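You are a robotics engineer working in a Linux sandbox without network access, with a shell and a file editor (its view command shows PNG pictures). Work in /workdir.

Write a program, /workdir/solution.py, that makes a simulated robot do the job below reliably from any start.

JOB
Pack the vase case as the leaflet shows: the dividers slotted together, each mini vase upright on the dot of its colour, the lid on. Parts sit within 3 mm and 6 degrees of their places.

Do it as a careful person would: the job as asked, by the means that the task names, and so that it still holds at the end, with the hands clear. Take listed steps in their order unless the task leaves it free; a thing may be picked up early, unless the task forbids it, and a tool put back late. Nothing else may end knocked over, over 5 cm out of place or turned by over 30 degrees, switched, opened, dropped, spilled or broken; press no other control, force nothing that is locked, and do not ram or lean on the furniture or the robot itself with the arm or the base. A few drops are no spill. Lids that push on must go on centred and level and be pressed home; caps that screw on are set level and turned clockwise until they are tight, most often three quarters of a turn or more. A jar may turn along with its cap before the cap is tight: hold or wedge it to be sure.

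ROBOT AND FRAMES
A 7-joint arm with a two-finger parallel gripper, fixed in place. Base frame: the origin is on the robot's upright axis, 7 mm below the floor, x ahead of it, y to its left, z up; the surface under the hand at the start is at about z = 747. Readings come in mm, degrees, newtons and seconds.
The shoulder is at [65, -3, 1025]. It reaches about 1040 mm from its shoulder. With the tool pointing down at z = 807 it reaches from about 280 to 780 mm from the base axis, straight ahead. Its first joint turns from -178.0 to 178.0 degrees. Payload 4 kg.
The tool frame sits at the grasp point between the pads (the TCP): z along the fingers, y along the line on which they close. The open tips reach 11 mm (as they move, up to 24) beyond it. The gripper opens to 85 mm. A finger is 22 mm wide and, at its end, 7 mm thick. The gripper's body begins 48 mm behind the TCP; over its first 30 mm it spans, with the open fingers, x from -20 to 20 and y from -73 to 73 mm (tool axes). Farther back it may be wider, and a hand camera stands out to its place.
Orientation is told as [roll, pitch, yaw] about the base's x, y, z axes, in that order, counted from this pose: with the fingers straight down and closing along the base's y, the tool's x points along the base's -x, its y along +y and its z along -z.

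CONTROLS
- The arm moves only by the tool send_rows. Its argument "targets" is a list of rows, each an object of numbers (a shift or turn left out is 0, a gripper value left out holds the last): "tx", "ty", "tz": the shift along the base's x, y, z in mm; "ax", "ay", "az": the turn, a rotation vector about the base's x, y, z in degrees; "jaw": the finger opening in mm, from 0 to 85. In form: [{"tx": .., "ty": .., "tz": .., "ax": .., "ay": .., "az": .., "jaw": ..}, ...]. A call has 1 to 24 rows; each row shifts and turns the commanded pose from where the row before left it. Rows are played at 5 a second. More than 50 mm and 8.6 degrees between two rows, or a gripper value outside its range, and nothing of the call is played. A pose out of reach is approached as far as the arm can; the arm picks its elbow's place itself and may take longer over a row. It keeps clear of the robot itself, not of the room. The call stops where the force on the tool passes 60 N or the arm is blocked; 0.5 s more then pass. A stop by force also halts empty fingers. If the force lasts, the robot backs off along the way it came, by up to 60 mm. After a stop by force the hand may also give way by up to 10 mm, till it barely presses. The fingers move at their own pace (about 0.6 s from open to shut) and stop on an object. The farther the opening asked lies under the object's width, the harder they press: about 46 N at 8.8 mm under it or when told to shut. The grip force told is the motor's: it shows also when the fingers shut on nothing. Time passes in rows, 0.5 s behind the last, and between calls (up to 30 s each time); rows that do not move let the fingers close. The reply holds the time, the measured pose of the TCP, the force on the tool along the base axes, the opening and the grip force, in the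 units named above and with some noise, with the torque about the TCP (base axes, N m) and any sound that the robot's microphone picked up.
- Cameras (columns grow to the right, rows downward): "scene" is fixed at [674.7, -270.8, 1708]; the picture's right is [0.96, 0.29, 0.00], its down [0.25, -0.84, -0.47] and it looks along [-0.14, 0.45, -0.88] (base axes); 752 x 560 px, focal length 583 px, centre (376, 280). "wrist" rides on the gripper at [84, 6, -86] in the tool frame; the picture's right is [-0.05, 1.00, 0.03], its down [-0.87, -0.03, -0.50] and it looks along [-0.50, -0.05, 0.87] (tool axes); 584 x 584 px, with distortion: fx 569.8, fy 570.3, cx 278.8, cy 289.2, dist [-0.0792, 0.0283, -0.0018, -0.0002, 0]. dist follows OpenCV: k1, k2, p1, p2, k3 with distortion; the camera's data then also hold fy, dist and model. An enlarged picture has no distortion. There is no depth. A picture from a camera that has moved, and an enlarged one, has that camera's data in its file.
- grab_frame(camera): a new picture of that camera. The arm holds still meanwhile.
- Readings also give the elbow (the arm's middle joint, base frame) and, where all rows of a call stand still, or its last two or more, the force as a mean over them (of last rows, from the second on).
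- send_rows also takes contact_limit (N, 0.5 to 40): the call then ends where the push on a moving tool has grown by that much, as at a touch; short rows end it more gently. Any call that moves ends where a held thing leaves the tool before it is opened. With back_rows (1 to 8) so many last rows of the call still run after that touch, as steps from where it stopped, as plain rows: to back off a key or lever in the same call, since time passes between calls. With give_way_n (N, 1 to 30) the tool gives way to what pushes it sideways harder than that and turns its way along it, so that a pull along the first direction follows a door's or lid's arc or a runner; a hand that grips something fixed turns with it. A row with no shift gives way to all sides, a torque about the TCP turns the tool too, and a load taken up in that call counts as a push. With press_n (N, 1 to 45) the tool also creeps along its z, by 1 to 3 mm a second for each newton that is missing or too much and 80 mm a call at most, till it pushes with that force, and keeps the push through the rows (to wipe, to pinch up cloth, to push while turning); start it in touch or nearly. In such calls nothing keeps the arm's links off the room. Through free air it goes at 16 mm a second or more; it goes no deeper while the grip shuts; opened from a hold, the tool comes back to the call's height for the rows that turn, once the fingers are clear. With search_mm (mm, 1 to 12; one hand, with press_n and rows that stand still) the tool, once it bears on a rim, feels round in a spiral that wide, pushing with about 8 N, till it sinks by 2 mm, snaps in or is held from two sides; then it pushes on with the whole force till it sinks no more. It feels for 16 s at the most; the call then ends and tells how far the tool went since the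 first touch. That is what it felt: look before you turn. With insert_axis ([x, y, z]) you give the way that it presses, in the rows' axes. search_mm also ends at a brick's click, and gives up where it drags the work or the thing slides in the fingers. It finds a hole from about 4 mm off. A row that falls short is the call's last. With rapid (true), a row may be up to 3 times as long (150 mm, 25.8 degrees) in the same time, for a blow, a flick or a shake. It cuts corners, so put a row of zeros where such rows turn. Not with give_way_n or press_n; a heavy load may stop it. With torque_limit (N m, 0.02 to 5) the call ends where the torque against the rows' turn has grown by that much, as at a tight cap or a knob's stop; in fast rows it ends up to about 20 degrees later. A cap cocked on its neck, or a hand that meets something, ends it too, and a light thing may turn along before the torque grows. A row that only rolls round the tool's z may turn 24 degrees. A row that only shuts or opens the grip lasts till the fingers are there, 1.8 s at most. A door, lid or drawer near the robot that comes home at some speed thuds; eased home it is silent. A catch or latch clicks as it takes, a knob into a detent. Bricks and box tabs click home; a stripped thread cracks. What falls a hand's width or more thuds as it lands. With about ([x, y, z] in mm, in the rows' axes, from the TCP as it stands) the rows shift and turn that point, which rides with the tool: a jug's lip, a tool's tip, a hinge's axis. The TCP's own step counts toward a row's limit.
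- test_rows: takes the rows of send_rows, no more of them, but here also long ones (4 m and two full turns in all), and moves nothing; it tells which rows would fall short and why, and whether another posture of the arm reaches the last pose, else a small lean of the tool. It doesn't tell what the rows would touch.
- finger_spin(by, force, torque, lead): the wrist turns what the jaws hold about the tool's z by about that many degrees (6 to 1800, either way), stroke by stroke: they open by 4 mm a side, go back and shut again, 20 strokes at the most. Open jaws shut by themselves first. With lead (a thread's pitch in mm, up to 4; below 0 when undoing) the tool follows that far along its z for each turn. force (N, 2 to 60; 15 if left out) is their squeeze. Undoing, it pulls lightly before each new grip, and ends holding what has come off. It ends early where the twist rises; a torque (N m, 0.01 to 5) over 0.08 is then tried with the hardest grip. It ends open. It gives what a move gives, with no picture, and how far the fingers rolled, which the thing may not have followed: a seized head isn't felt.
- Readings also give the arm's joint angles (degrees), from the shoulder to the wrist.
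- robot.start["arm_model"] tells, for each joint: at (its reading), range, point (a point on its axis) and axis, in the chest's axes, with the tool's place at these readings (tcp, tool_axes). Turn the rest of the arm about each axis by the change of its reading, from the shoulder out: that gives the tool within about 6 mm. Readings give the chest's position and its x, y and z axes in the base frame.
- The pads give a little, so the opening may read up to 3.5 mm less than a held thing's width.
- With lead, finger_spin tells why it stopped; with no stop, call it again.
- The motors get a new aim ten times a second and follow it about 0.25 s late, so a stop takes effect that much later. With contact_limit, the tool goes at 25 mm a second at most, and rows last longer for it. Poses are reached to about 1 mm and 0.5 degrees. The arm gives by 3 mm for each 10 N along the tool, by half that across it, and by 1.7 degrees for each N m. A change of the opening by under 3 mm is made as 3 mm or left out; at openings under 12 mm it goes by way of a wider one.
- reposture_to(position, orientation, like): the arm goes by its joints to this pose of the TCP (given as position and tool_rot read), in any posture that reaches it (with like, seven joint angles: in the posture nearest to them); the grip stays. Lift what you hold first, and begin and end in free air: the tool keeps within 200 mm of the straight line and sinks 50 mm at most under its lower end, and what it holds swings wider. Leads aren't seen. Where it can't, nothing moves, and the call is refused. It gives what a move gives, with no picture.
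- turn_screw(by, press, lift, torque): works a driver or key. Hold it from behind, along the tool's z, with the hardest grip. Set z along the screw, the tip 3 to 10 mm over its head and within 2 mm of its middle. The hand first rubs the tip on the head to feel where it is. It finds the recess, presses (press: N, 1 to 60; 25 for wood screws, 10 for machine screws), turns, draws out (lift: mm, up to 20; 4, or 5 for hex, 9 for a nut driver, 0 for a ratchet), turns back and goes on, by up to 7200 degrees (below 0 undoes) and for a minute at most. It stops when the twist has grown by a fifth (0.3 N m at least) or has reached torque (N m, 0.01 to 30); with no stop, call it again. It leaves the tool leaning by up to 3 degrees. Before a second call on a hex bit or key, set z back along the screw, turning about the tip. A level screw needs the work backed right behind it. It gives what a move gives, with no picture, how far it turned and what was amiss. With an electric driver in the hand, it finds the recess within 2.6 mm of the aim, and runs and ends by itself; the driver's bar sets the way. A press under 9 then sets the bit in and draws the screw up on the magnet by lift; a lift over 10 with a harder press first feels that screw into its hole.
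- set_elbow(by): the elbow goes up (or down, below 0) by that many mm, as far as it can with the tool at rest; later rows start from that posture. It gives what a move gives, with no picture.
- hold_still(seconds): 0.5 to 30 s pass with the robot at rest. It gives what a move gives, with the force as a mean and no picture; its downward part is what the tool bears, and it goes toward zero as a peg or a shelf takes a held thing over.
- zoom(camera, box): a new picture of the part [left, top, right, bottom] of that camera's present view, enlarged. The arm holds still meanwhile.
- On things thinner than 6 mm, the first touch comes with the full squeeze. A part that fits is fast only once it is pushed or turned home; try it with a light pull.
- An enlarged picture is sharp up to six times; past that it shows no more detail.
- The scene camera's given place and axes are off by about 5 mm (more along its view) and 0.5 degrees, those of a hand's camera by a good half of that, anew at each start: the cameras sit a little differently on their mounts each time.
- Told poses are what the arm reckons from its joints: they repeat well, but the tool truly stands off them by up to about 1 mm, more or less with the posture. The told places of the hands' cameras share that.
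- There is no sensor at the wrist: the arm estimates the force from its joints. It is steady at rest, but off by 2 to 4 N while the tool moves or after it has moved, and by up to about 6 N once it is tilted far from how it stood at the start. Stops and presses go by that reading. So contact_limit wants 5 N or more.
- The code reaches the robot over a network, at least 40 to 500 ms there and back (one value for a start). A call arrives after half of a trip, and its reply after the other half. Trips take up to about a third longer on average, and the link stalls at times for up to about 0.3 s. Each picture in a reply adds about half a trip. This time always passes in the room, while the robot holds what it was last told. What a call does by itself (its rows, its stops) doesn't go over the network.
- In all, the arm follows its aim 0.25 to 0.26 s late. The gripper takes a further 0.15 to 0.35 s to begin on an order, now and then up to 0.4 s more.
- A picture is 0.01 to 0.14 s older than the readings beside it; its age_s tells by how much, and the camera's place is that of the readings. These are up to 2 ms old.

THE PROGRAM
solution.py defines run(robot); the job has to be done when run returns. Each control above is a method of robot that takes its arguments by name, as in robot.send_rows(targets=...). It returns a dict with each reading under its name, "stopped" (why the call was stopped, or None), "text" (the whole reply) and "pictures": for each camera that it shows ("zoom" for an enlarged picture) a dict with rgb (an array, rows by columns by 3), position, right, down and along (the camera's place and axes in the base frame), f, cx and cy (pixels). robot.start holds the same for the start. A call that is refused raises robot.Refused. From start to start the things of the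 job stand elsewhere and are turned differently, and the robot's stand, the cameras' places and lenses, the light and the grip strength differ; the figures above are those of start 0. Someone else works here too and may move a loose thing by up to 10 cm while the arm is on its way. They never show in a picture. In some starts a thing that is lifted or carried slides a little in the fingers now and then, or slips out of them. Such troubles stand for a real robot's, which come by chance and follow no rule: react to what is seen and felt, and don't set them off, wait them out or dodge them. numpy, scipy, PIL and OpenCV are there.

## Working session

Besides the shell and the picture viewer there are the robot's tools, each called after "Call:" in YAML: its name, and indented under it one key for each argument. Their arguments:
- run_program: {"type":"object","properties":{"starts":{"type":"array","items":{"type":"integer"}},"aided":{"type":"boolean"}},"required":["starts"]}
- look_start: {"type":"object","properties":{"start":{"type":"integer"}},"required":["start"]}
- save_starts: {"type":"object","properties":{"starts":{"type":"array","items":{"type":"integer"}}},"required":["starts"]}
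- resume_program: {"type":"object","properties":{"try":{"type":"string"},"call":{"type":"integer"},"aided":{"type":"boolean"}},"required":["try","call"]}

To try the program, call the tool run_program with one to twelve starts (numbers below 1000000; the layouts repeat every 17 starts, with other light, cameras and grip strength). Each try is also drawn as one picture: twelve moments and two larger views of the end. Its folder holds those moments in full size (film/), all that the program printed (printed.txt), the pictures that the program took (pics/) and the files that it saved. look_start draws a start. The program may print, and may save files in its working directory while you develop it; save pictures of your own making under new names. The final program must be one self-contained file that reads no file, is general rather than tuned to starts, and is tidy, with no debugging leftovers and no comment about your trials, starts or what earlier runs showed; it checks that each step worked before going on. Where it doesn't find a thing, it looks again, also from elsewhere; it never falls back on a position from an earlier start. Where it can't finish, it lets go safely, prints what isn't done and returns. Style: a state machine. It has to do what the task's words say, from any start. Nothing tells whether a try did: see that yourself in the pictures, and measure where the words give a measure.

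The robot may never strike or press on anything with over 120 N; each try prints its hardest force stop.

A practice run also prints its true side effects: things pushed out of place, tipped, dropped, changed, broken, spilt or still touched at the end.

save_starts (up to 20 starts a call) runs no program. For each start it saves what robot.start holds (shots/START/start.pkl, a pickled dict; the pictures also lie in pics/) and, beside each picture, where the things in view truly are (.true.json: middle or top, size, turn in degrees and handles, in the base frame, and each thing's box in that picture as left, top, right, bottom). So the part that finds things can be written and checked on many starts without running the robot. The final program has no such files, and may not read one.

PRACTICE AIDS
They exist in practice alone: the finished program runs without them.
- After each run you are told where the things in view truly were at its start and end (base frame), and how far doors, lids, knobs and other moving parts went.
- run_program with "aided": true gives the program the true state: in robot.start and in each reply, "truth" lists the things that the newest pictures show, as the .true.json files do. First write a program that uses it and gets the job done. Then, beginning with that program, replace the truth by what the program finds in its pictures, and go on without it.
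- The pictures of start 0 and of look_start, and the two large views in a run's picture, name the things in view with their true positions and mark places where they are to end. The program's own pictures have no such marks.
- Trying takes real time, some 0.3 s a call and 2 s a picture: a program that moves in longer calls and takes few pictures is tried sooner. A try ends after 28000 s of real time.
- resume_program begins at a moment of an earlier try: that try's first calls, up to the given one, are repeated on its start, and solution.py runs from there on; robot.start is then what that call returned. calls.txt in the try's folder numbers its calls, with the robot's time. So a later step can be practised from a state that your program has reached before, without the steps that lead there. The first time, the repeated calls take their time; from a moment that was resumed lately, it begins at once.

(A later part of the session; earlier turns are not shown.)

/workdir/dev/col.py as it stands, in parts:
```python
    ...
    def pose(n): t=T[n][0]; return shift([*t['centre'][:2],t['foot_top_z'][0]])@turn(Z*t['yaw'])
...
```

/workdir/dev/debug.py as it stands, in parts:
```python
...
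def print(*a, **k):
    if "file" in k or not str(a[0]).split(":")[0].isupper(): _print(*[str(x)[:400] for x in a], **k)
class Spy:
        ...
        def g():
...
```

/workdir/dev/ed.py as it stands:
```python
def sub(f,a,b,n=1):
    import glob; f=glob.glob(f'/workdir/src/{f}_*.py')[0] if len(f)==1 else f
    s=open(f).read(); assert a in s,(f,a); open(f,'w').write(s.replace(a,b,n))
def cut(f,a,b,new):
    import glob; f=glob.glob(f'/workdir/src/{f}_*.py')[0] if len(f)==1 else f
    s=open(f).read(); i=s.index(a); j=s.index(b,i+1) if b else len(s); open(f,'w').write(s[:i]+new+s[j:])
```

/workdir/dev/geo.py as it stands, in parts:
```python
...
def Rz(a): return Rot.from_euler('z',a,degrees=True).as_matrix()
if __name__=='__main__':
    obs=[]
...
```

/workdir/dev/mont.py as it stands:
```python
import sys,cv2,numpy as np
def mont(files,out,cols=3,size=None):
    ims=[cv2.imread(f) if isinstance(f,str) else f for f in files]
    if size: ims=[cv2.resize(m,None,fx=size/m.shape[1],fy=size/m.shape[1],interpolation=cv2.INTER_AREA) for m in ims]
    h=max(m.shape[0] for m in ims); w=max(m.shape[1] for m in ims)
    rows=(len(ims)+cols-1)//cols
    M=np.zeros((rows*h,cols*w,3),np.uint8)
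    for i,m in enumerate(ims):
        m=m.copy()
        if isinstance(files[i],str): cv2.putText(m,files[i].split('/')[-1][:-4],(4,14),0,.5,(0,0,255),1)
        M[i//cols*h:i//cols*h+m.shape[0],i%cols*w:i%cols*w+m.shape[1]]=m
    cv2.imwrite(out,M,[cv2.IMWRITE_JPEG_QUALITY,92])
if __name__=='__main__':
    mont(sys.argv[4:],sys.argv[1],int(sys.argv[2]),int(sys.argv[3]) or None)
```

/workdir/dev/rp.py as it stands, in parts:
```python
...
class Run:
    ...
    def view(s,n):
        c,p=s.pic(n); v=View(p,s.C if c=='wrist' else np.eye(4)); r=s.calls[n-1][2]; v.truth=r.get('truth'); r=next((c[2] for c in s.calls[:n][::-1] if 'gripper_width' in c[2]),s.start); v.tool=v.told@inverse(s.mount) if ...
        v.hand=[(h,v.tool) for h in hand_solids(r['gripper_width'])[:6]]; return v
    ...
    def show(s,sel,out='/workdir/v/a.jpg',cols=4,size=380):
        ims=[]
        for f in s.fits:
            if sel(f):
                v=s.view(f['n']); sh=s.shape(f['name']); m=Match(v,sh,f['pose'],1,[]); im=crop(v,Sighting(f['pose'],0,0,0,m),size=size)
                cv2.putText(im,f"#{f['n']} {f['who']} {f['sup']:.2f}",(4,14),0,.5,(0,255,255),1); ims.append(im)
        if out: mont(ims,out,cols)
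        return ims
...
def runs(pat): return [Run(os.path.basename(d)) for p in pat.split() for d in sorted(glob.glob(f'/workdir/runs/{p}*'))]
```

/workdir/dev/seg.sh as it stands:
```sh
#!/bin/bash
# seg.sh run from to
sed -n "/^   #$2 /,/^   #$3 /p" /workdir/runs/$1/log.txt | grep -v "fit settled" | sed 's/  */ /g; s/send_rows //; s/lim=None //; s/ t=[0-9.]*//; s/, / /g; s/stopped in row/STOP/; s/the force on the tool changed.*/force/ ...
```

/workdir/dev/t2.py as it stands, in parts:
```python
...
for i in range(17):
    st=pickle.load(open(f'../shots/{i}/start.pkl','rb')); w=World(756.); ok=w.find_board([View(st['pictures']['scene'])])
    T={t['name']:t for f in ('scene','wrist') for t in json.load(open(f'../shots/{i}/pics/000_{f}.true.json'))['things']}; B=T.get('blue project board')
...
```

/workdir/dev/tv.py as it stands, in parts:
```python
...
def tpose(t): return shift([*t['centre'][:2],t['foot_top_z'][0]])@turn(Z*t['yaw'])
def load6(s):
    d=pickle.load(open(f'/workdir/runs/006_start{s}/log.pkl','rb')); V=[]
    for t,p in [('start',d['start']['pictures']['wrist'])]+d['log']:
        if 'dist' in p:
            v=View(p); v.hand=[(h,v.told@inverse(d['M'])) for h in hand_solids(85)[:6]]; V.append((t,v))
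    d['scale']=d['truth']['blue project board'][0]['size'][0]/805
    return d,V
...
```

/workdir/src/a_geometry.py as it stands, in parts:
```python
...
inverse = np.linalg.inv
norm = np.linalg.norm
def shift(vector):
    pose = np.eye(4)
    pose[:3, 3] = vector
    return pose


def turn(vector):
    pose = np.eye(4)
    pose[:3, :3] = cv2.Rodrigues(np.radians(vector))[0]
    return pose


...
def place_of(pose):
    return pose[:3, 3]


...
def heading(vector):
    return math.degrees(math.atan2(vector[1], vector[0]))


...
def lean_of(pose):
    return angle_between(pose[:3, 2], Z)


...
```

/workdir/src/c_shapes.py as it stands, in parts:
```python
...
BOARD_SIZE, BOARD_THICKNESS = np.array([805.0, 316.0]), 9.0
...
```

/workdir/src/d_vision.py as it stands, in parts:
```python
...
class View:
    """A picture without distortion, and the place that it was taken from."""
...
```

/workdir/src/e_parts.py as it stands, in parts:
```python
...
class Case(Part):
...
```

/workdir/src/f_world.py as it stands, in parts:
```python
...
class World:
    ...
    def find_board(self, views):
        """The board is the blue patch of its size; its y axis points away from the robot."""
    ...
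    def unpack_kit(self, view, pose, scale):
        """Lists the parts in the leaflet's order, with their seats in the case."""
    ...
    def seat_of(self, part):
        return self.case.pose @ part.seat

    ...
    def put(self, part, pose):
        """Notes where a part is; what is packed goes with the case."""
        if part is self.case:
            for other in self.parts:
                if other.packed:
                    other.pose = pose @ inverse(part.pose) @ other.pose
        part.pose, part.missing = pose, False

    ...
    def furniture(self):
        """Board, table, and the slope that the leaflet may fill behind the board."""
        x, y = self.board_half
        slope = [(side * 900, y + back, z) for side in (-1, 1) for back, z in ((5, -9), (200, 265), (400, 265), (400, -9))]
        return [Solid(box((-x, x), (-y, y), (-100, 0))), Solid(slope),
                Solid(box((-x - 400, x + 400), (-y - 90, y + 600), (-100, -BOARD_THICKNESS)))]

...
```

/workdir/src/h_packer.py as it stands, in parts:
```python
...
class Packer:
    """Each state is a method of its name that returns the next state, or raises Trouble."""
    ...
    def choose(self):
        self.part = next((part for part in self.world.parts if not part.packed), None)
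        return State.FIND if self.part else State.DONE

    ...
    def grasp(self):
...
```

View /workdir/v/a.jpg

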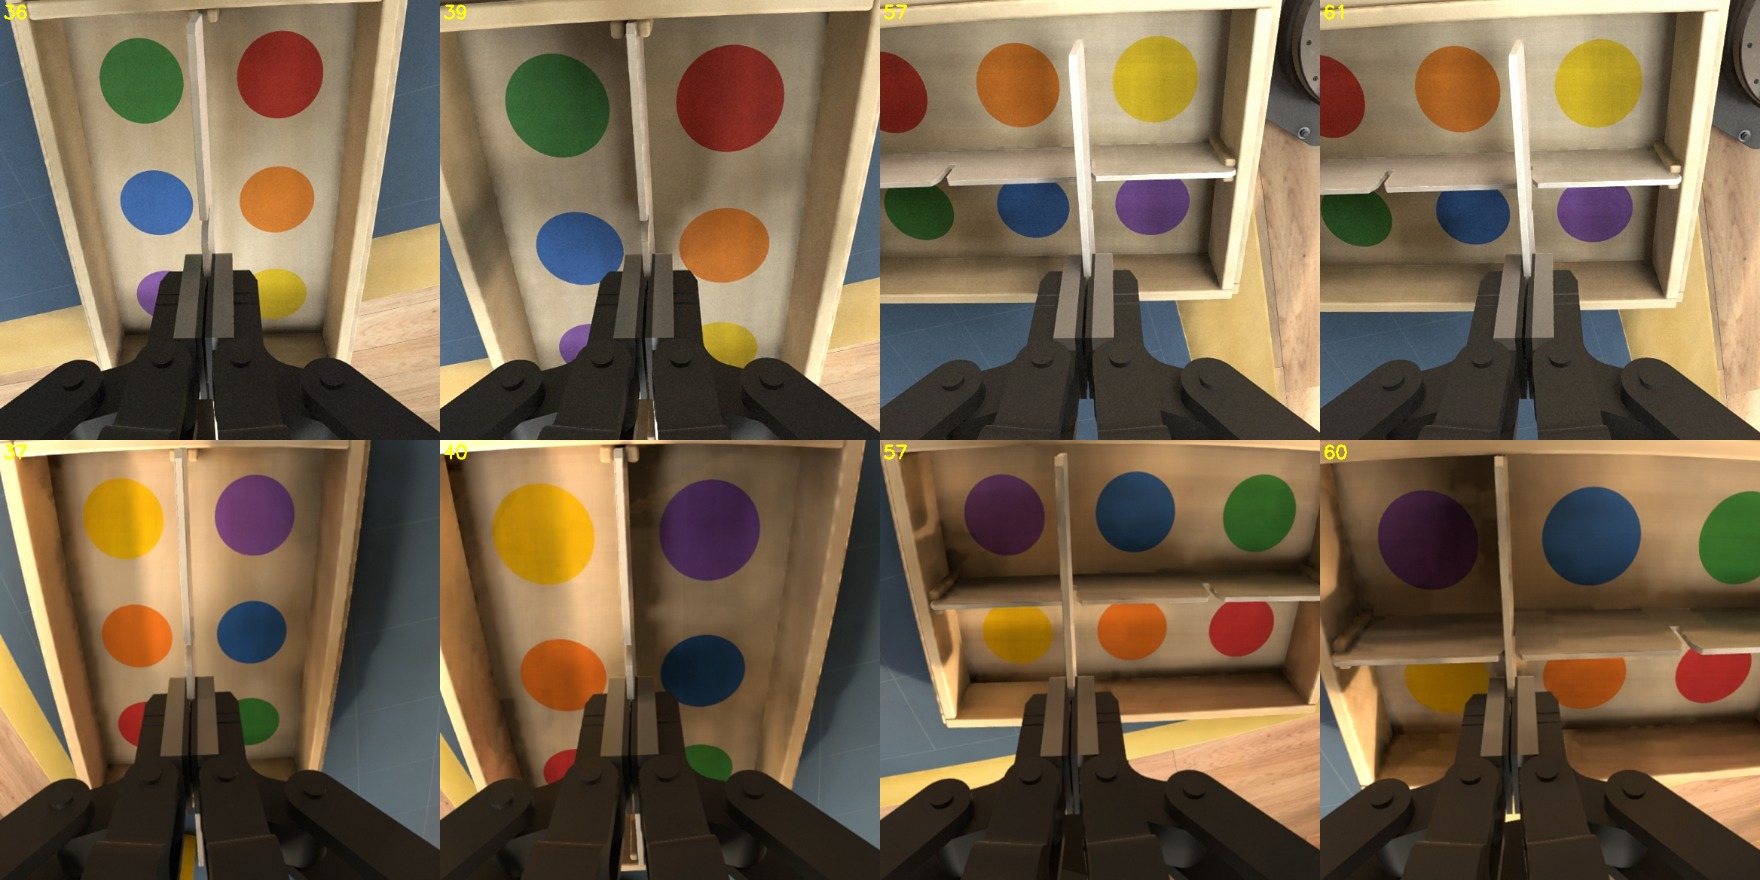

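```bash
cd /workdir && for r in 010_start4 009_start4 011_start0 011_start2 010_start0 009_start0; do echo == $r; grep -B4 -A3 "held thing left" runs/$r/log.txt | grep -v "fit settled" | sed 's/  */ /g; s/send_rows //; s/lim=None //; s/, / /g' | cut -c1-190 | head -9; done; grep -h "load" runs/0{09,10}_start3/log.txt | grep true | cut -c1-150 | sed 's/  */ /g' | head -30
```

```text
== 010_start4
== 009_start4
 #182 n=1 t=343.9 p=[659.7 -72.4 802.1] r=[-0.1 0.0 151.2] F=[-0.4 -0.9 0.5] w=42.8 7.7N 
 #183 n=4 t=345.3 p=[659.4 -72.2 822.1] r=[-0.1 0.1 151.2] F=[0.8 -2.1 -0.7] w=42.8 7.4N 
 plan [ 0. 0. 54.46] pitch 0 43.441878828196906 True
CARRY blue vase cpu 20
 #184 n=22 t=349.1 p=[497.9 187.4 879.7] r=[0.2 0.2 -173.9] F=[-0.7 -3.7 -0.2] w=38.4 0.1N stopped in row 17: the held thing left the tool; the commanded pose is now the measured one 
 TROUBLE the arm did not arrive: stopped in row 17: the held thing left the tool; the commanded pose is now the measured one
 = blue vase [659.5 -72.14 747.17] ERR [-0.5 0.85 -0.55] yaw 0.2 lean 0.0/0
 = case [430.38 272.84 747.6 ] ERR [0.38 0.83 0.22] yaw -0.3 lean 0.0/0
 in hand [0. 0. 0.] [0. 0. 0.]
== 011_start0
 #232 n=1 t=450.3 p=[819.7 109.8 807.3] r=[0.0 14.9 -140.1] F=[0.4 2.4 -1.1] w=40.4 9.8N 
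 #233 n=4 t=451.8 p=[819.1 109.7 826.9] r=[0.1 14.9 -140.1] F=[1.0 1.7 -1.0] w=40.4 8.4N 
 plan [-2.42 -2.42 50.79] pitch 15 42.893013372850675 False
CARRY blue vase cpu 36
 #234 n=14 t=454.4 p=[715.9 169.4 885.2] r=[-0.3 14.6 -157.5] F=[0.0 1.8 -1.0] w=37.2 0.1N stopped in row 10: the held thing left the tool; the commanded pose is now the measured one 
 TROUBLE #234 carry: the arm did not arrive: stopped in row 10: the held thing left the tool; the commanded pos
 = blue vase [822.31 111.8 755.98] ERR [ 0.32 -0.2 -0.09] yaw 0.0 lean 0.0/0
 = case [471.77 172.74 755.89] ERR [-0.22 -0.26 0.3 ] yaw -0.1 lean 0.0/0
RECOVER blue vase cpu 36
== 011_start2
 locate second sup 0.98 shown 1.00 d [0.3 0.2 0. ] [ 0. -0. 0.1]
 #80 n=1 t=147.4 p=[375.2 484.4 821.9] r=[0.1 -0.1 -48.4] F=[-2.3 -1.1 0.6] w=12.8 0.1N 
 #81 n=11 lim=6.0 t=150.2 p=[375.6 484.2 791.0] r=[0.0 -0.1 -48.4] F=[-1.8 2.3 -0.3] w=12.8 0.1N 
 #82 n=1 t=151.6 p=[375.5 484.3 791.1] r=[0.0 -0.1 -48.4] F=[-1.8 2.2 -0.5] w=1.6 62.9N 
 #83 n=4 t=153.1 p=[375.4 484.4 811.0] r=[0.0 -0.1 -48.4] F=[-1.7 -1.7 -2.2] w=0.0 56.2N stopped in row 4: the held thing left the tool; the commanded pose is now the measured one 
 TROUBLE #83 grasp: the arm did not arrive: stopped in row 4: the held thing left the tool; the commanded pose
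 plan [25. 0. 37.35] pitch 0 2 True
RECOVER second short divider cpu 16
 #84 n=1 t=153.9 p=[375.5 484.4 811.0] r=[0.0 -0.1 -48.4] F=[-1.6 -1.8 -2.3] w=0.0 56.2N 
== 010_start0
== 009_start0
 load long est [-0.26 0.09 -0. ] [0. 0. 0.07] sup 0.60 true [-1.03 0.89 0.49] 0 /0.3 
 load long est [0.17 0.1 0.01] [-0. -0. 0.09] sup 0.94 true [-0.77 0.55 0.17] 0 /0.2 
 load first est [ 0.44 0.25 -0.02] [-0. 0. 0.08] sup 0.94 true [-0.76 -0.35 -0.71] 0 /0.3 
 load first est [ 0.5 0.26 -0.02] [-0. 0.01 0.11] sup 1.00 true [-0.42 -0.31 -1.22] 0 /0.3 
 load second est [ 0.31 0.16 -0.01] [-0. 0. 0.07] sup 0.96 true [-0.39 -0.68 0.25] 0 /0.1 
 load second est [ 0.34 0.15 -0. ] [-0. 0. 0.09] sup 0.95 true [-0.05 -1.04 0.38] 0 /0.2 
 load yellow est [ 0.01 -0.04 0.46] [-0.28 -0.58 0.28] sup 0.92 true [-0.67 -0.05 1.09] 0 /0.4 
 load yellow est [ 0.4 -0.2 -0.26] [ 0.18 -1.23 -0.09] sup 0.93 true [-0.71 0.42 1.02] 1 /0.6 
 load orange est [ 0.84 -0.03 -0.95] [-0.21 -1.12 0.48] sup 0.92 true [ 0.06 -1.23 0.42] 0 /0.9 
 load orange est [ 0.67 -0.26 -0.59] [ 0.16 -1.25 0.64] sup 0.95 true [ 0.14 -1.13 0.41] 1 /0.6 
 load red est [-0.75 0.09 0.2 ] [-0.1 -0.88 0.4 ] sup 0.90 true [-1.18 0.05 -0.23] 0 /0.9 
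 load red est [-0.77 -0.16 0.02] [ 0.34 -1.36 0.31] sup 0.89 true [-2.1 0.15 -0.4 ] 0 /0.6 
 load purple est [-0.15 0.01 -0.74] [-0.32 -0.42 0.74] sup 0.95 true [-0.82 0.02 0.26] 0 /0.8 
 load purple est [-1.05 -0.01 0.5 ] [0.04 0.08 0.94] sup 0.93 true [-0.47 -0.98 -0.58] 0 /0.5 
 load blue est [-0.06 0.05 -0.38] [-0.13 -0.88 0.53] sup 0.89 true [-0.39 -0.91 0.16] 0 /0.7 
 load blue est [-0.83 -0.07 0.43] [ 0.16 -1.78 0.86] sup 0.94 true [-0.11 -1.09 -0.06] 0 /0.6 
 load blue est [-1.12 -0.09 0.56] [ 0.32 -2.23 1. ] sup 0.96 true [-0.7 -0.67 -0.03] 0 /0.4 
 load green est [0.31 0.07 0.23] [ 0.22 -0.44 -0.14] sup 0.95 true [-0.53 -0.98 1.1 ] 0 /0.3 
 load green est [0.2 0.04 0.26] [ 0.1 -1.13 -0.03] sup 0.94 true [-0.96 -0.77 0.64] 0 /0.5 
 load green est [-0.24 0.06 0.1 ] [-0.37 -0.93 0.89] sup 0.91 true [-1.02 -0.26 0.87] 1 /1.2 
 load green est [-0.09 -0.05 0.04] [ 0.11 -1.36 0.56] sup 0.94 true [-1.7 -0.19 0.01] 0 /0.4 
 load green est [ 0.48 -0.09 -0.76] [ 0.02 -1.91 0.41] sup 0.88 true [-2.12 -0.63 0.03] 0 /0.2 
```

```bash
cd /workdir && dev/seg.sh 011_start0 235 252 170 | grep -v "^ #.*n=" | head -14; echo; dev/seg.sh 011_start2 84 100 170 | grep -v "^ #.*n=" | head -12; cd dev; cat > t12.py <<'E'
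from rp import *
ims=[]
R=Run('011_start2'); ns=[n for n in R.pics if 76<=n<=97]; print(ns)
for n in ns[:4]:
    im=cv2.imread(R.files[n]); cv2.putText(im,f"{n}",(4,24),0,.8,(0,255,255),2); ims.append(cv2.resize(im,(440,440)))
    print([(t['name'],t['centre'],t['tilt']) for t in R.view(n).truth if 'div' in t['name'] or 'stand' in t['name']])
print(R.view(ns[0]).truth[0]); print({t['name'] for n in R.pics for t in R.view(n).truth} if 0 else '')
mont(ims,'/workdir/v/a.jpg',4)
E
python t12.py
```

```text
CHOOSE blue vase cpu 36
FIND blue vase cpu 36
 #239 pic 65
 locate blue sup 0.00 shown 1.00 d [-5.3 2.2 -0. ] [0. 0. 0.2]
 discover blue sup 0.93 shown 1.00 d [0.1 0.2 1. ] [ 0.2 -0. -0. ]
 #241 pic 66
 locate blue sup 0.99 shown 1.00 d [-0.2 -0. -0. ] [0. 0. 0.4]
 = blue vase [762.57 153.22 755.98] ERR [-0.43 -0.78 -0.09] yaw 0.2 lean 0.0/0
GRASP blue vase cpu 36
 #244 pic 67
 locate blue sup 0.99 shown 1.00 d [0.1 0.1 0. ] [ 0. 0. -0.2]
 plan [-2.42 2.42 50.79] pitch 15 42.893013372850675 False
CARRY blue vase cpu 39
 #250 pic 68

CHOOSE second short divider cpu 16
FIND second short divider cpu 16
 #88 pic 28
 locate second sup 0.51 shown 1.00 d [ 4.8 7.8 -0. ] [-0. -0. -0.1]
 discover second sup 0.75 shown 1.00 d [-0. -0. -0.] [-0. -0. -0.]
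 #90 pic 29
 locate second sup 0.78 shown 1.00 d [ 0.1 0.3 -0. ] [ 0. 0. -0.1]
 = second short divider [360.16 501.8 753.5 ] ERR [ 0.17 -0.19 -0.49] yaw 0.4 lean 0.0/0
GRASP second short divider cpu 17
 #93 pic 30
 locate second sup 1.00 shown 1.00 d [ 0. -0.2 0.1] [ 0. -0. 0.1]
 plan [25. 0. 37.35] pitch 0 2 True
[76, 79, 88, 90, 93]
[('long divider', [436.0, 296.0, 773.0], 0), ('short divider', [360.0, 503.0, 768.0], 0), ('short divider', [420.0, 278.0, 773.0], 0)]
[('long divider', [436.0, 296.0, 773.0], 0), ('short divider', [360.0, 503.0, 768.0], 0), ('short divider', [420.0, 278.0, 773.0], 0)]
[('long divider', [436.0, 296.0, 773.0], 0), ('short divider', [360.0, 502.0, 768.0], 0), ('short divider', [420.0, 278.0, 773.0], 0)]
[('long divider', [436.0, 296.0, 773.0], 0), ('short divider', [360.0, 502.0, 768.0], 0), ('short divider', [420.0, 278.0, 773.0], 0)]
{'name': 'vase case', 'centre': [437.0, 296.0, 770.0], 'size': [165.0, 117.0, 32.0], 'yaw': -132.0, 'tilt': 0, 'foot_top_z': [754.0, 785.0]}
```

View /workdir/v/a.jpg

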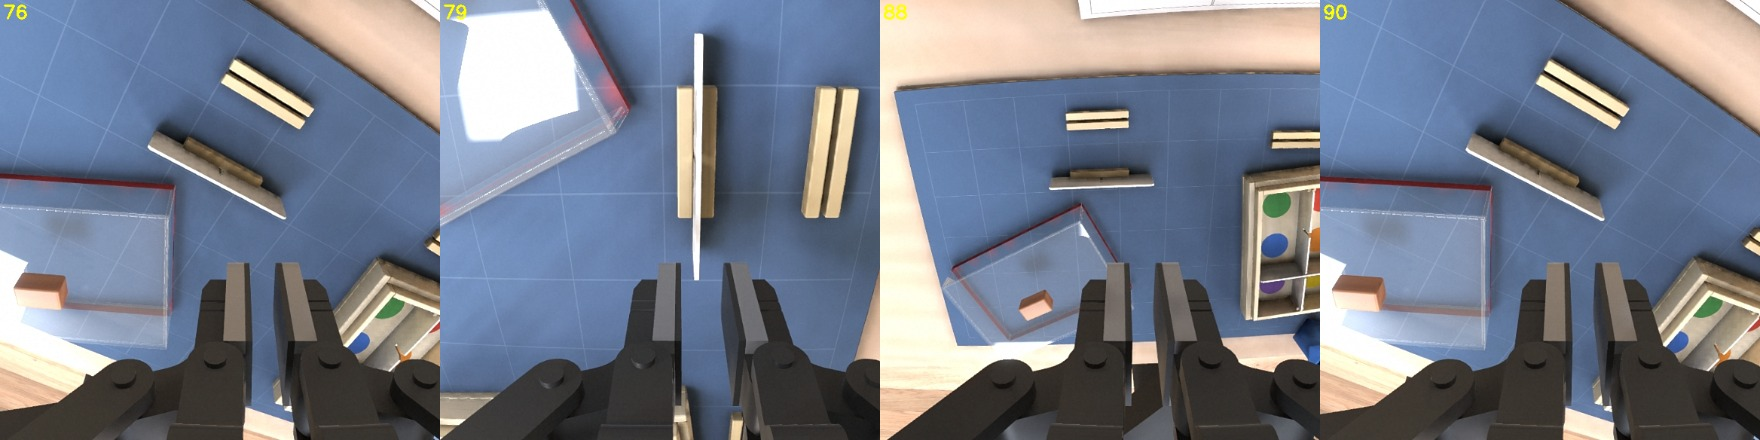

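```bash
cd /workdir && ls shots | sort -n | tr '\n' ' '; ls shots/1 shots/1/pics; python -c "
import json;d=json.load(open('/workdir/shots/1/pics/000_scene.true.json'));print(str(d)[:700])"; for f in t5 t6 t7 t8 t9; do echo "-- $f"; head -c 400 dev/$f.py; done
```

```text
0 1 2 3 4 5 6 7 8 9 10 11 12 13 14 15 16 shots/1:
pics
start.pkl

shots/1/pics:
000_scene.json
000_scene.png
000_scene.true.json
000_wrist.json
000_wrist.png
000_wrist.true.json
{'time_s': 0.0, 'things': [{'name': 'vase case', 'centre': [607.0, 268.0, 766.0], 'size': [172.0, 122.0, 33.0], 'yaw': -90.0, 'tilt': 0, 'foot_top_z': [750.0, 783.0], 'box': [346, 239, 452, 338]}, {'name': 'long divider', 'centre': [686.0, 377.0, 764.0], 'size': [150.0, 2.0, 29.0], 'yaw': 135.0, 'tilt': 0, 'foot_top_z': [750.0, 779.0], 'box': [445, 224, 489, 290]}, {'name': 'short divider', 'centre': [493.0, 485.0, 764.0], 'size': [100.0, 2.0, 29.0], 'yaw': 139.0, 'tilt': 0, 'foot_top_z': [750.0, 779.0], 'box': [373, 177, 398, 215]}, {'name': 'short divider', 'centre': [536.0, 509.0, 764.0], 'size': [100.0, 2.0, 29.0], 'yaw': 138.0, 'tilt': 0, 'foot_top_z': [750.0, 779.0], 'box': [398, 175, 
-- t5
from opt import *
R=Run('008_start0'); k=R.k; L=755.95
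V={n:R.view(n) for n in R.pics[1:46]}
def run(mk,D,x,step,rounds=5,colour=False):
    def f(p,ret=False):
        sh=mk(p); out=[]
        for v,c,g,fr in D:
            if c: sh.groups[0].paint=c
            out.append(fit(v,sh,g,fr,1.4))
        return out if ret else np.mean([cost(s) for s in out])
    x=descend(f,x,step,rounds); S=f(x,True-- t6
from opt import *
R=Run('009_start3')
for n in (104,115,121,127):
    print(n,[(t['name'][:6],t['centre'],t['yaw'],t['tilt'],t['size']) for t in R.view(n).truth if t['name'][:5] in('orang','vase ','short')and 'leaf' not in t['name']] if n in R.pics else '')
print(R.pics[26:40])
mont([draw(R.view(n),[],k=2)[150:900,200:950] for n in (104,115)],'../v/a.jpg',2)
for s in (0,3,4):
  R=Run(f'009_start{s-- t7
from opt import *
for s in (0,3,4):
    R=Run(f'009_start{s}'); B=[t for t in R.start['truth'] if 'board' in t['name']][0]; kt=B['size'][0]/805
    case=Case(1.); F=[f for f in R.fits if f['who']=='calibrate']; P=F[0]['pose']; case.pose=shift([*P[:2,3],R.level])@turn(Z*heading(P[:,0]))
    shots=[]
    for n in R.pics[1:9]:
        v=R.view(n); v.pose=v.told; w=World(756.); w.board=np.eye(4); w.bo-- t8
from opt import *
import sys
def chain(model,q):
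    T=np.eye(4); out=[]
    for at,p,a,qq in zip(model['at'],model['point'],model['axis'],q):
        p=np.array(p);a=np.array(a); out.append((apply(T,p),T[:3,:3]@a)); T=T@shift(p)@turn(a*(qq-at))@shift(-p)
    return out
for name in sys.argv[1:]:
    R=Run(name); B=[t for t in R.start['truth'] if 'board' in t['name']]; kt=B[0]['size'][0]/805 if B e-- t9
from opt import *
import tv,sys
for name in sys.argv[1:]:
    R=Run(name); B=[t for t in R.start['truth'] if 'board' in t['name']]; R.k=B[0]['size'][0]/805*.994
    F=[f for f in R.fits if f['who']=='calibrate']; G=[f for f in R.fits if f['who']=='settled' and 'vase' in f['name'] and f['sup']>.85 and f['shown']>.9][:24]; V={f['n']:R.view(f['n']) for f in F+G}
    for g in (.5,1,1.5,2.2):
        t
```

Call:
save_starts:
  starts: [17,18,19,20,21,23,24,25,26,27,28,29,30,31,32,33,34,35,36,39]

```text
shots/17: start.pkl, pics/000_scene.true.json, pics/000_wrist.true.json
shots/18: start.pkl, pics/000_scene.true.json, pics/000_wrist.true.json
shots/19: start.pkl, pics/000_scene.true.json, pics/000_wrist.true.json
shots/20: start.pkl, pics/000_scene.true.json, pics/000_wrist.true.json
shots/21: start.pkl, pics/000_scene.true.json, pics/000_wrist.true.json
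shots/23: start.pkl, pics/000_scene.true.json, pics/000_wrist.true.json
shots/24: start.pkl, pics/000_scene.true.json, pics/000_wrist.true.json
shots/25: start.pkl, pics/000_scene.true.json, pics/000_wrist.true.json
shots/26: start.pkl, pics/000_scene.true.json, pics/000_wrist.true.json
shots/27: start.pkl, pics/000_scene.true.json, pics/000_wrist.true.json
shots/28: start.pkl, pics/000_scene.true.json, pics/000_wrist.true.json
shots/29: start.pkl, pics/000_scene.true.json, pics/000_wrist.true.json
shots/30: start.pkl, pics/000_scene.true.json, pics/000_wrist.true.json
shots/31: start.pkl, pics/000_scene.true.json, pics/000_wrist.true.json
shots/32: start.pkl, pics/000_scene.true.json, pics/000_wrist.true.json
shots/33: start.pkl, pics/000_scene.true.json, pics/000_wrist.true.json
shots/34: start.pkl, pics/000_scene.true.json, pics/000_wrist.true.json
shots/35: start.pkl, pics/000_scene.true.json, pics/000_wrist.true.json
shots/36: start.pkl, pics/000_scene.true.json, pics/000_wrist.true.json
shots/39: start.pkl, pics/000_scene.true.json, pics/000_wrist.true.json
```

```bash
cd /workdir/dev && cat > t13.py <<'E'
"""planner on true layouts"""
from tv import *
import json,sys,os
class Rb:
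    def __init__(s,st): s.start=st
def setup(n):
    st=pickle.load(open(f'../shots/{n}/start.pkl','rb')); T=json.load(open(f'../shots/{n}/pics/000_scene.true.json'))['things']
    T+=[t for t in json.load(open(f'../shots/{n}/pics/000_wrist.true.json'))['things'] if not any(t['centre']==u['centre'] for u in T)]
    P=Packer(Rb(st)); W=P.world; g=lambda k:[t for t in T if k in t['name']]
    B=g('board')[0]; k=B['size'][0]/805*.994; c=[t for t in T if t['name']=='vase case'][0]; W.level=c['foot_top_z'][0]
    W.case=Case(k); ok=W.find_board([View(st['pictures']['scene'])])
    b=shift([*B['centre'][:2],W.level])@turn(Z*B['yaw']); W.board=b@turn(Z*180*(b[:3,1]@b[:3,3]<0)); W.board_half=BOARD_SIZE*k/2; W.fixed=W.furniture()
    W.unpack_kit(View(st['pictures']['scene']),tpose(c),k)
    for p in W.parts:
        ts=g(p.name.split()[-2]) if p.name!='lid' else g('lid')
        if 'second' in p.name: ts=ts[1:]
        p.t=ts[0] if ts else None
        if ts: W.put(p,tpose(ts[0]))
    return P,ok
if __name__=='__main__':
  for n in sorted(map(int,os.listdir('../shots')),key=lambda n:(n%17,n)):
    P,ok=setup(n); W=P.world; out=[f"{n}",'' if ok else 'NOBOARD',f"case r{norm((place_of(W.case.pose)-P.arm.shoulder)[:2]):.0f}"]
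    for p in W.parts:
        if p.t is None: out.append(p.name[:5]+'?'); continue
        if 'vase' not in p.name:
            d=place_of(p.pose)-P.arm.shoulder; s=f"{p.name[:3]} r{norm(d[:2]):.0f} a{abs((heading(p.pose[:,0])-heading(d)+90)%180-90):.0f}"
            try: pl=P.planner.choose(p); t=inverse(pl.grasp.tool); s+=f" x{t[0,3]:.0f}"+(f" p{180-lean_of(t):.0f}" if lean_of(t)<179 else '')+('' if pl.final else ' STOP')
            except Trouble: s+=' FAIL'
            out.append(s)
        p.pose=W.seat_of(p); p.packed=True
    print(' | '.join(o for o in out if o))
E
python t13.py
```

```text
0 | case r448 | lon r633 a79 x-0 | fir r593 a67 x25 | sec r650 a82 x25 | lid r504 a61 x0
17 | case r448 | lon r632 a79 x-0 | fir r593 a67 x25 | sec r650 a82 x25 | lid r504 a61 x0
34 | case r448 | lon r632 a79 x-0 | fir r593 a67 x25 | sec r650 a82 x25 | lid r504 a61 x0Traceback (most recent call last):
  File "/workdir/dev/t13.py", line 22, in <module>
    P,ok=setup(n); W=P.world; out=[f"{n}",'' if ok else 'NOBOARD',f"case r{norm((place_of(W.case.pose)-P.arm.shoulder)[:2]):.0f}"]
         ~~~~~^^^
  File "/workdir/dev/t13.py", line 10, in setup
    B=g('board')[0]; k=B['size'][0]/805*.994; c=[t for t in T if t['name']=='vase case'][0]; W.level=c['foot_top_z'][0]
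      ~~~~~~~~~~^^^
IndexError: list index out of range
```

```bash
cd /workdir/dev && python - <<'E'
from ed import *
sub('t13.py',"B=g('board')[0]; k=B['size'][0]/805*.994; c=[t for t in T if t['name']=='vase case'][0];","c=[t for t in T if t['name']=='vase case'][0]; k=c['size'][0]/171.5;")
cut('t13.py',"    b=shift([*B","    W.unpack_kit","")
E
python t13.py
```

```text
0 | case r448 | lon r633 a79 x-0 | fir r593 a67 x25 | sec r650 a82 x25 | lid r504 a61 x0
17 | case r448 | lon r632 a79 x-0 | fir r593 a67 x25 | sec r650 a82 x25 | lid r504 a61 x0
34 | case r448 | lon r632 a79 x-0 | fir r593 a67 x25 | sec r650 a82 x25 | lid r504 a61 x0
1 | case r609 | lon r731 a76 FAIL | fir r650 a89 x25 | sec r697 a89 x25 | lid r525 a23 x-0
18 | case r609 | lon r731 a76 FAIL | fir r650 a89 x25 | sec r697 a89 x25 | lid r524 a23 x-0
35 | case r609 | lon r731 a76 FAIL | fir r650 a89 x25 | sec r697 a89 x25 | lid r525 a23 x-0
2 | case r479 | lon r591 a87 x-0 | fir r585 a73 x25 | sec r609 a79 x25 | lid r509 a87 x-0
19 | case r479 | lon r591 a87 x-0 | fir r585 a73 x25 | sec r609 a79 x25 | lid r509 a87 x-0
36 | case r479 | lon r591 a87 x-0 | fir r585 a73 x25 | sec r609 a79 x25 | lid r509 a87 x-0
3 | case r396 | lon r638 a75 x-0 | fir r572 a87 x25 | sec r617 a89 x25 | lid r468 a56 x0
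20 | case r396 | lon r638 a75 x-0 | fir r572 a87 x25 | sec r617 a89 x25 | lid r468 a56 x0
4 | case r459 | lon r624 a81 x-0 | fir r577 a67 x25 | sec r665 a89 x25 | lid r476 a48 x-0
21 | case r459 | lon r624 a81 x-0 | fir r577 a67 x25 | sec r665 a89 x25 | lid r476 a48 x-0
5 | case r538 | lon r663 a86 x-0 | fir r611 a81 x25 | sec r652 a80 x25 | lid r518 a79 x0
39 | case r538 | lon r663 a86 x-0 | fir r611 a81 x25 | sec r652 a80 x25 | lid r518 a79 x0
6 | case r534 | lon r642 a80 x-0 | fir r625 a80 x25 | sec r667 a90 x25 | lid r498 a77 x0
23 | case r534 | lon r642 a80 x-0 | fir r625 a80 x25 | sec r667 a90 x25 | lid r498 a77 x0
7 | case r495 | lon r679 a81 x-0 | fir r614 a82 x25 | sec r661 a84 x25 | lid r531 a75 x-0
24 | case r495 | lon r679 a81 x-0 | fir r614 a82 x25 | sec r662 a84 x25 | lid r531 a75 x-0
8 | case r483 | lon r636 a83 x-0 | fir r613 a78 x25 | sec r655 a76 x25 | lid r528 a37 x-0
25 | case r483 | lon r636 a83 x-0 | fir r613 a78 x25 | sec r655 a76 x25 | lid r528 a37 x-0
9 | case r488 | lon r650 a81 x-0 | fir r636 a78 x25 | sec r672 a88 x25 | lid r465 a29 x-0
26 | case r488 | lon r650 a81 x-0 | fir r636 a78 x25 | sec r673 a88 x25 | lid r466 a29 x-0
10 | case r445 | lon r657 a79 x-0 | fir r613 a88 x25 | sec r659 a80 x25 | lid r466 a10 x0
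27 | case r445 | lon r657 a79 x-0 | fir r613 a88 x25 | sec r659 a80 x25 | lid r466 a10 x0
11 | case r468 | lon r626 a80 x-0 | fir r568 a84 x25 | sec r629 a81 x25 | lid r470 a67 x0
28 | case r468 | lon r626 a80 x-0 | fir r568 a84 x25 | sec r629 a81 x25 | lid r470 a67 x0
12 | case r578 | lon r704 a80 x-0 | fir r685 a87 x25 | sec r711 a74 x25 | lid r551 a51 x0
29 | case r578 | lon r704 a80 x-0 | fir r685 a87 x25 | sec r711 a74 x25 | lid r552 a51 x0
13 | case r424 | lon r619 a90 x0 | fir r643 a70 x25 | sec r675 a88 x25 | lid r509 a17 x0
30 | case r424 | lon r619 a90 x0 | fir r643 a70 x25 | sec r675 a88 x25 | lid r508 a17 x0
14 | case r467 | lon r619 a79 x-0 | fir r598 a83 x25 | sec r627 a86 x25 | lid r486 a35 x-0
31 | case r467 | lon r619 a80 x-0 | fir r598 a83 x25 | sec r626 a86 x25 | lid r486 a35 x-0
15 | case r458 | lon r618 a76 x-0 | fir r548 a67 x25 | sec r606 a90 x25 | lid r443 a88 x0
32 | case r459 | lon r619 a76 x-0 | fir r548 a67 x25 | sec r606 a90 x25 | lid r443 a88 x0
16 | case r502 | lon r651 a75 x-0 | fir r565 a84 x25 | sec r617 a70 x25 | lid r450 a39 x-0
33 | case r502 | lon r651 a75 x-0 | fir r565 a84 x25 | sec r617 a70 x25 | lid r449 a38 x-0
```

```bash
cd /workdir/dev && cat > t12.py <<'E'
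from rp import *
ims=[]
for R in runs('011_start0 011_start3 011_start2 011_start5'):
    F=[f for f in R.fits if f['who']=='load' and f['name']=='lid']
    print(R.d[-8:],[(f['n'],round(f['sup'],2),[round(g['sup'],2) for g in R.fits if g['n']==f['n'] and g['name']=='case'][:1]) for f in F[:3]])
    for f in F[:2]:
        n=f['n']; im=cv2.imread(R.files[n]); cv2.putText(im,f"{n}",(4,24),0,.8,(0,255,255),2); ims.append(cv2.resize(im,(440,440)))
mont(ims,'/workdir/v/a.jpg',4)
E
python t12.py | sed 's/np.float64//g'; cd ..; for s in 0 3 2 5; do grep -A200 "^FIND lid" runs/011_start$s/log.txt | grep -E "load lid|= lid|seated|sits|plan" | head -7 | sed 's/  */ /g' | cut -c1-140; echo; done
```

```text
1_start0 [(308, (0.72), [(0.71)]), (310, (0.74), [(0.69)]), (312, (0.72), [(0.6)])]
1_start3 [(253, (0.62), [(0.77)]), (257, (0.51), [(0.69)]), (263, (0.5), [(0.42)])]
1_start2 [(281, (0.59), [(0.78)]), (285, (0.59), [(0.76)]), (291, (0.57), [(0.57)])]
1_start5 [(303, (0.82), [(0.75)]), (307, (0.6), [(0.65)])]
 = lid [287.58 448.59 756.18] ERR [ 0.58 -1.4 0.35] yaw 0.3 lean 0.0/0
 plan [ 0. 0. 72.79] pitch 0 17.755712512482372 True
 load lid est [ 1.26 0.06 -1.01] [0.04 0.15 0.02] sup 0.72 true [ 1.41 -0.21 0.97] 0 /0.1 
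 load lid est [ 1.48 0.05 -1.11] [0.04 0.11 0.03] sup 0.74 true [1.35 0.19 1.18] 0 /0.2 
 load lid est [ 1.52 0.07 -1.14] [0.03 0.15 0.03] sup 0.72 true [ 1.42 -0.62 0.53] 0 /0.2 
 = lid [488.28 179.38 824.49] ERR [ 0.36 -0.59 1.67] yaw -0.1 lean 0.2/0
 load lid est [ 1.51 0.04 -1.15] [0.02 0.13 0.03] sup 0.73 true [ 0.77 -0.09 0.92] 0 /0.2 

 = lid [346.93 369.22 748.28] ERR [-0.06 0.22 0.24] yaw 0.1 lean 0.0/0
 plan [ 0. 0. 72.47] pitch 0 17.63295986130299 True
 load lid est [ 0.4 -0.13 -0.41] [ 0.08 -0.85 -0.37] sup 0.62 true [-0.3 0.32 0.22] 0 /0.4 
 = lid [438.7 125.04 816.68] ERR [ 0.81 -0.18 0.63] yaw 0.7 lean 0.4/0
 load lid est [-0.63 0.26 0.59] [-0.01 -1.09 -0.4 ] sup 0.51 true [-0.05 0.34 -0.13] 0 /0.3 
 load lid est [-0.95 0.09 1.42] [-0.06 -0.47 -0.15] sup 0.50 true [-0.79 0.47 0.28] 0 /0.7 
 seated [-0.17 -0.17 -0.98] [ 0.19 0.69 -0.38]

 = lid [231.41 478.36 753.75] ERR [ 0.39 -0.63 -0.05] yaw 0.2 lean 0.0/0
 plan [ 0. 0. 71.37] pitch 0 17.201500930825357 True
 load lid est [ 0.45 0.11 -0.65] [-0.11 -0.64 -0.29] sup 0.59 true [ 0.94 -0.24 -1.54] 0 /0.5 
 = lid [437.89 296.14 820.9 ] ERR [-0.07 -0.6 -0.9 ] yaw -0.2 lean 0.5/0
 load lid est [-0.03 0.2 -0.49] [-0.22 -0.49 -0.34] sup 0.59 true [ 1.01 -0.23 -1.35] 1 /0.3 
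 load lid est [ 0.02 0.28 -0.46] [-0.39 -0.32 -0.2 ] sup 0.57 true [ 0.85 0.5 -1.23] 0 /0.4 
 seated [-0.65 0. -0.9 ] [-0.4 0.21 0.21]

 = lid [257.89 477.72 740.57] ERR [-1.07 -0.3 -0.27] yaw 0.2 lean 0.1/0
 plan [ 0. 0. 72.77] pitch 0 17.751290600039873 True
 load lid est [ 1.33 0.07 -1.06] [-0.25 -0.34 0.24] sup 0.82 true [0.26 0.7 0.29] 0 /0.2 
 = lid [527.5 267. 809.19] ERR [0.54 1.12 1.35] yaw 0.5 lean 0.2/0
 load lid est [ 0.58 -0.43 0.08] [-0.17 -0.88 -0.05] sup 0.60 true [1.05 0.21 0.13] 0 /0.5 
 seated [ 0.78 -0.79 -0.16] [-0.03 -0.59 0.55]
 fit sits_right handle sup 0.61 shown 0.64 n 281 d [ 0.02 0.29 -3.51] [ 0. -0.19 0.26]
```

View /workdir/v/a.jpg

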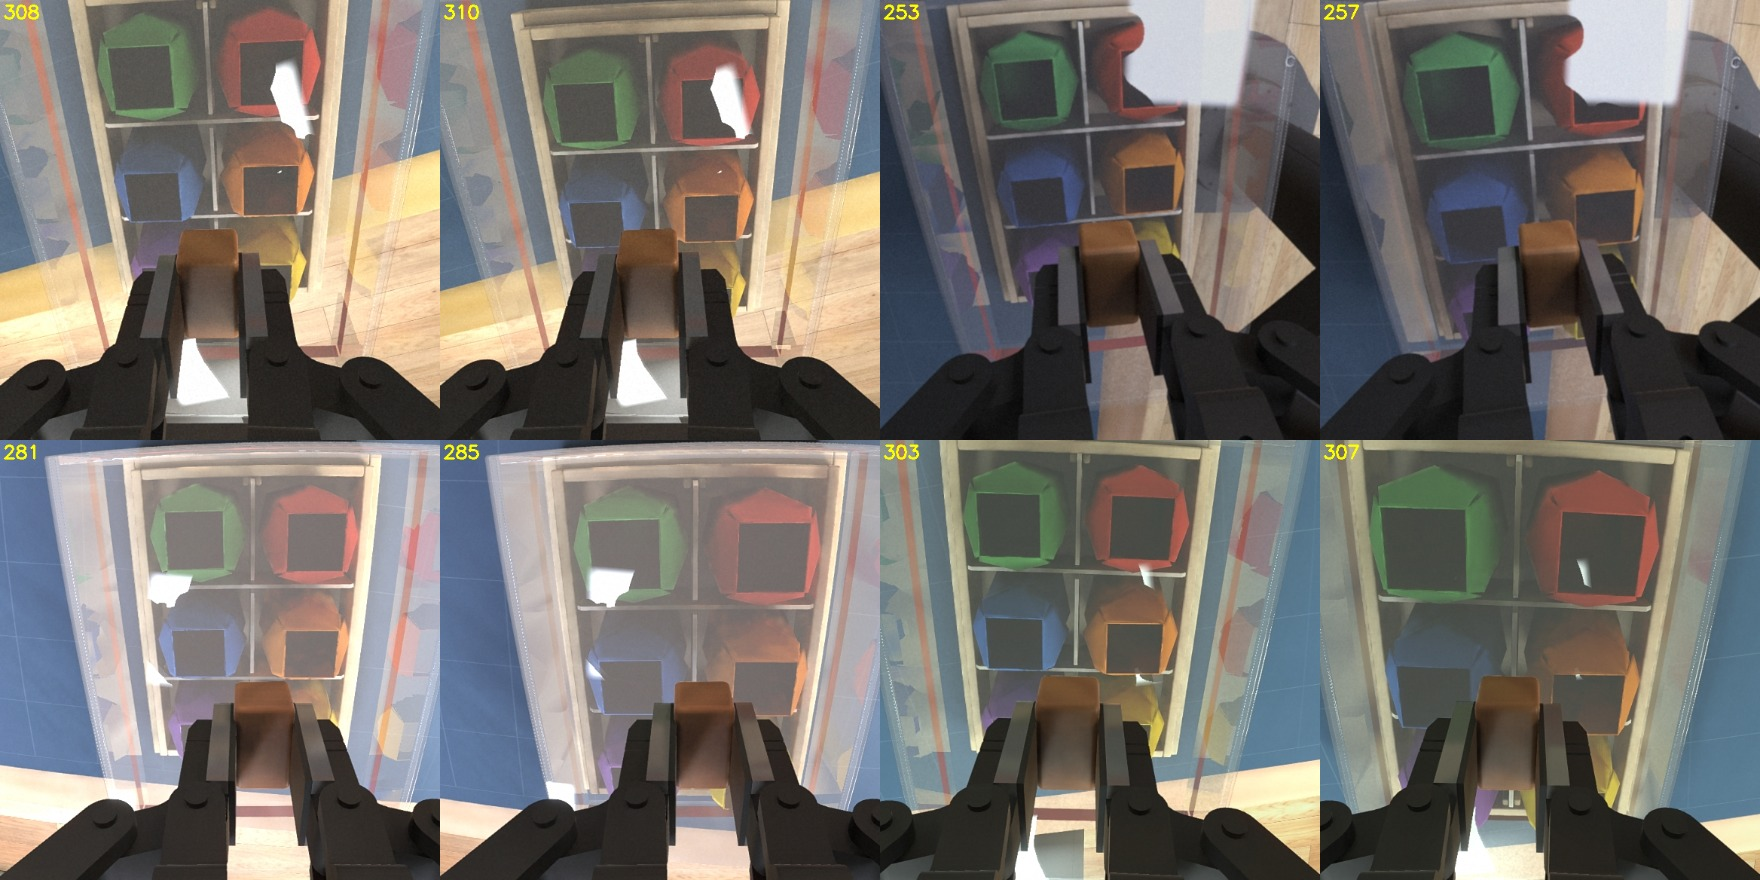

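```bash
cd /workdir/dev && cat opt.py; cat > t12.py <<'E'
from rp import *
ims=[]
for R in runs('011_start0 011_start3 011_start5'):
    F=[f for f in R.fits if f['who']=='follow' and f['name']=='lid' and f['shown']>.9]
    L=[f for f in R.fits if f['who']=='load' and f['name']=='lid'][0]['n']
    f=[f for f in F if f['n']<L-7][-1]
    ims+=R.show(lambda g:g is f,out=None,size=600)
mont(ims,'/workdir/v/a.jpg',3)
print([t for t in R.view(f['n']).truth if 'lid' in t['name']],R.k)
E
python t12.py
```

```text
from rp import *
def descend(f,x,step,rounds=3):
    x=np.array(x,float); step=np.array(step,float)*np.ones(len(x)); best=f(x)
    for r in range(rounds):
        for i in range(len(x)):
            e=np.eye(len(x))[i]*step[i]; a,b=f(x-e),f(x+e); c=a+b-2*best
            t=np.clip((a-b)/(2*c),-2.5,2.5) if c>1e-9 else (2 if b<a else -2)
            cands=[(best,0),(a,-1),(b,1),(f(x+t*e),t)]; best,t=min(cands); x=x+t*e
        print(r,round(best,4),x,flush=True); step*=.7
    return x
def cost(s):
    m=s.match; return np.mean(np.where(m.weights>.12,np.minimum(m.misses(s.pose)**2,.6),.6))
[{'name': 'clear case lid', 'centre': [259.0, 478.0, 772.0], 'size': [166.0, 116.0, 62.0], 'yaw': -12.0, 'tilt': 0, 'foot_top_z': [741.0, 803.0]}] 0.9972635168561726
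```

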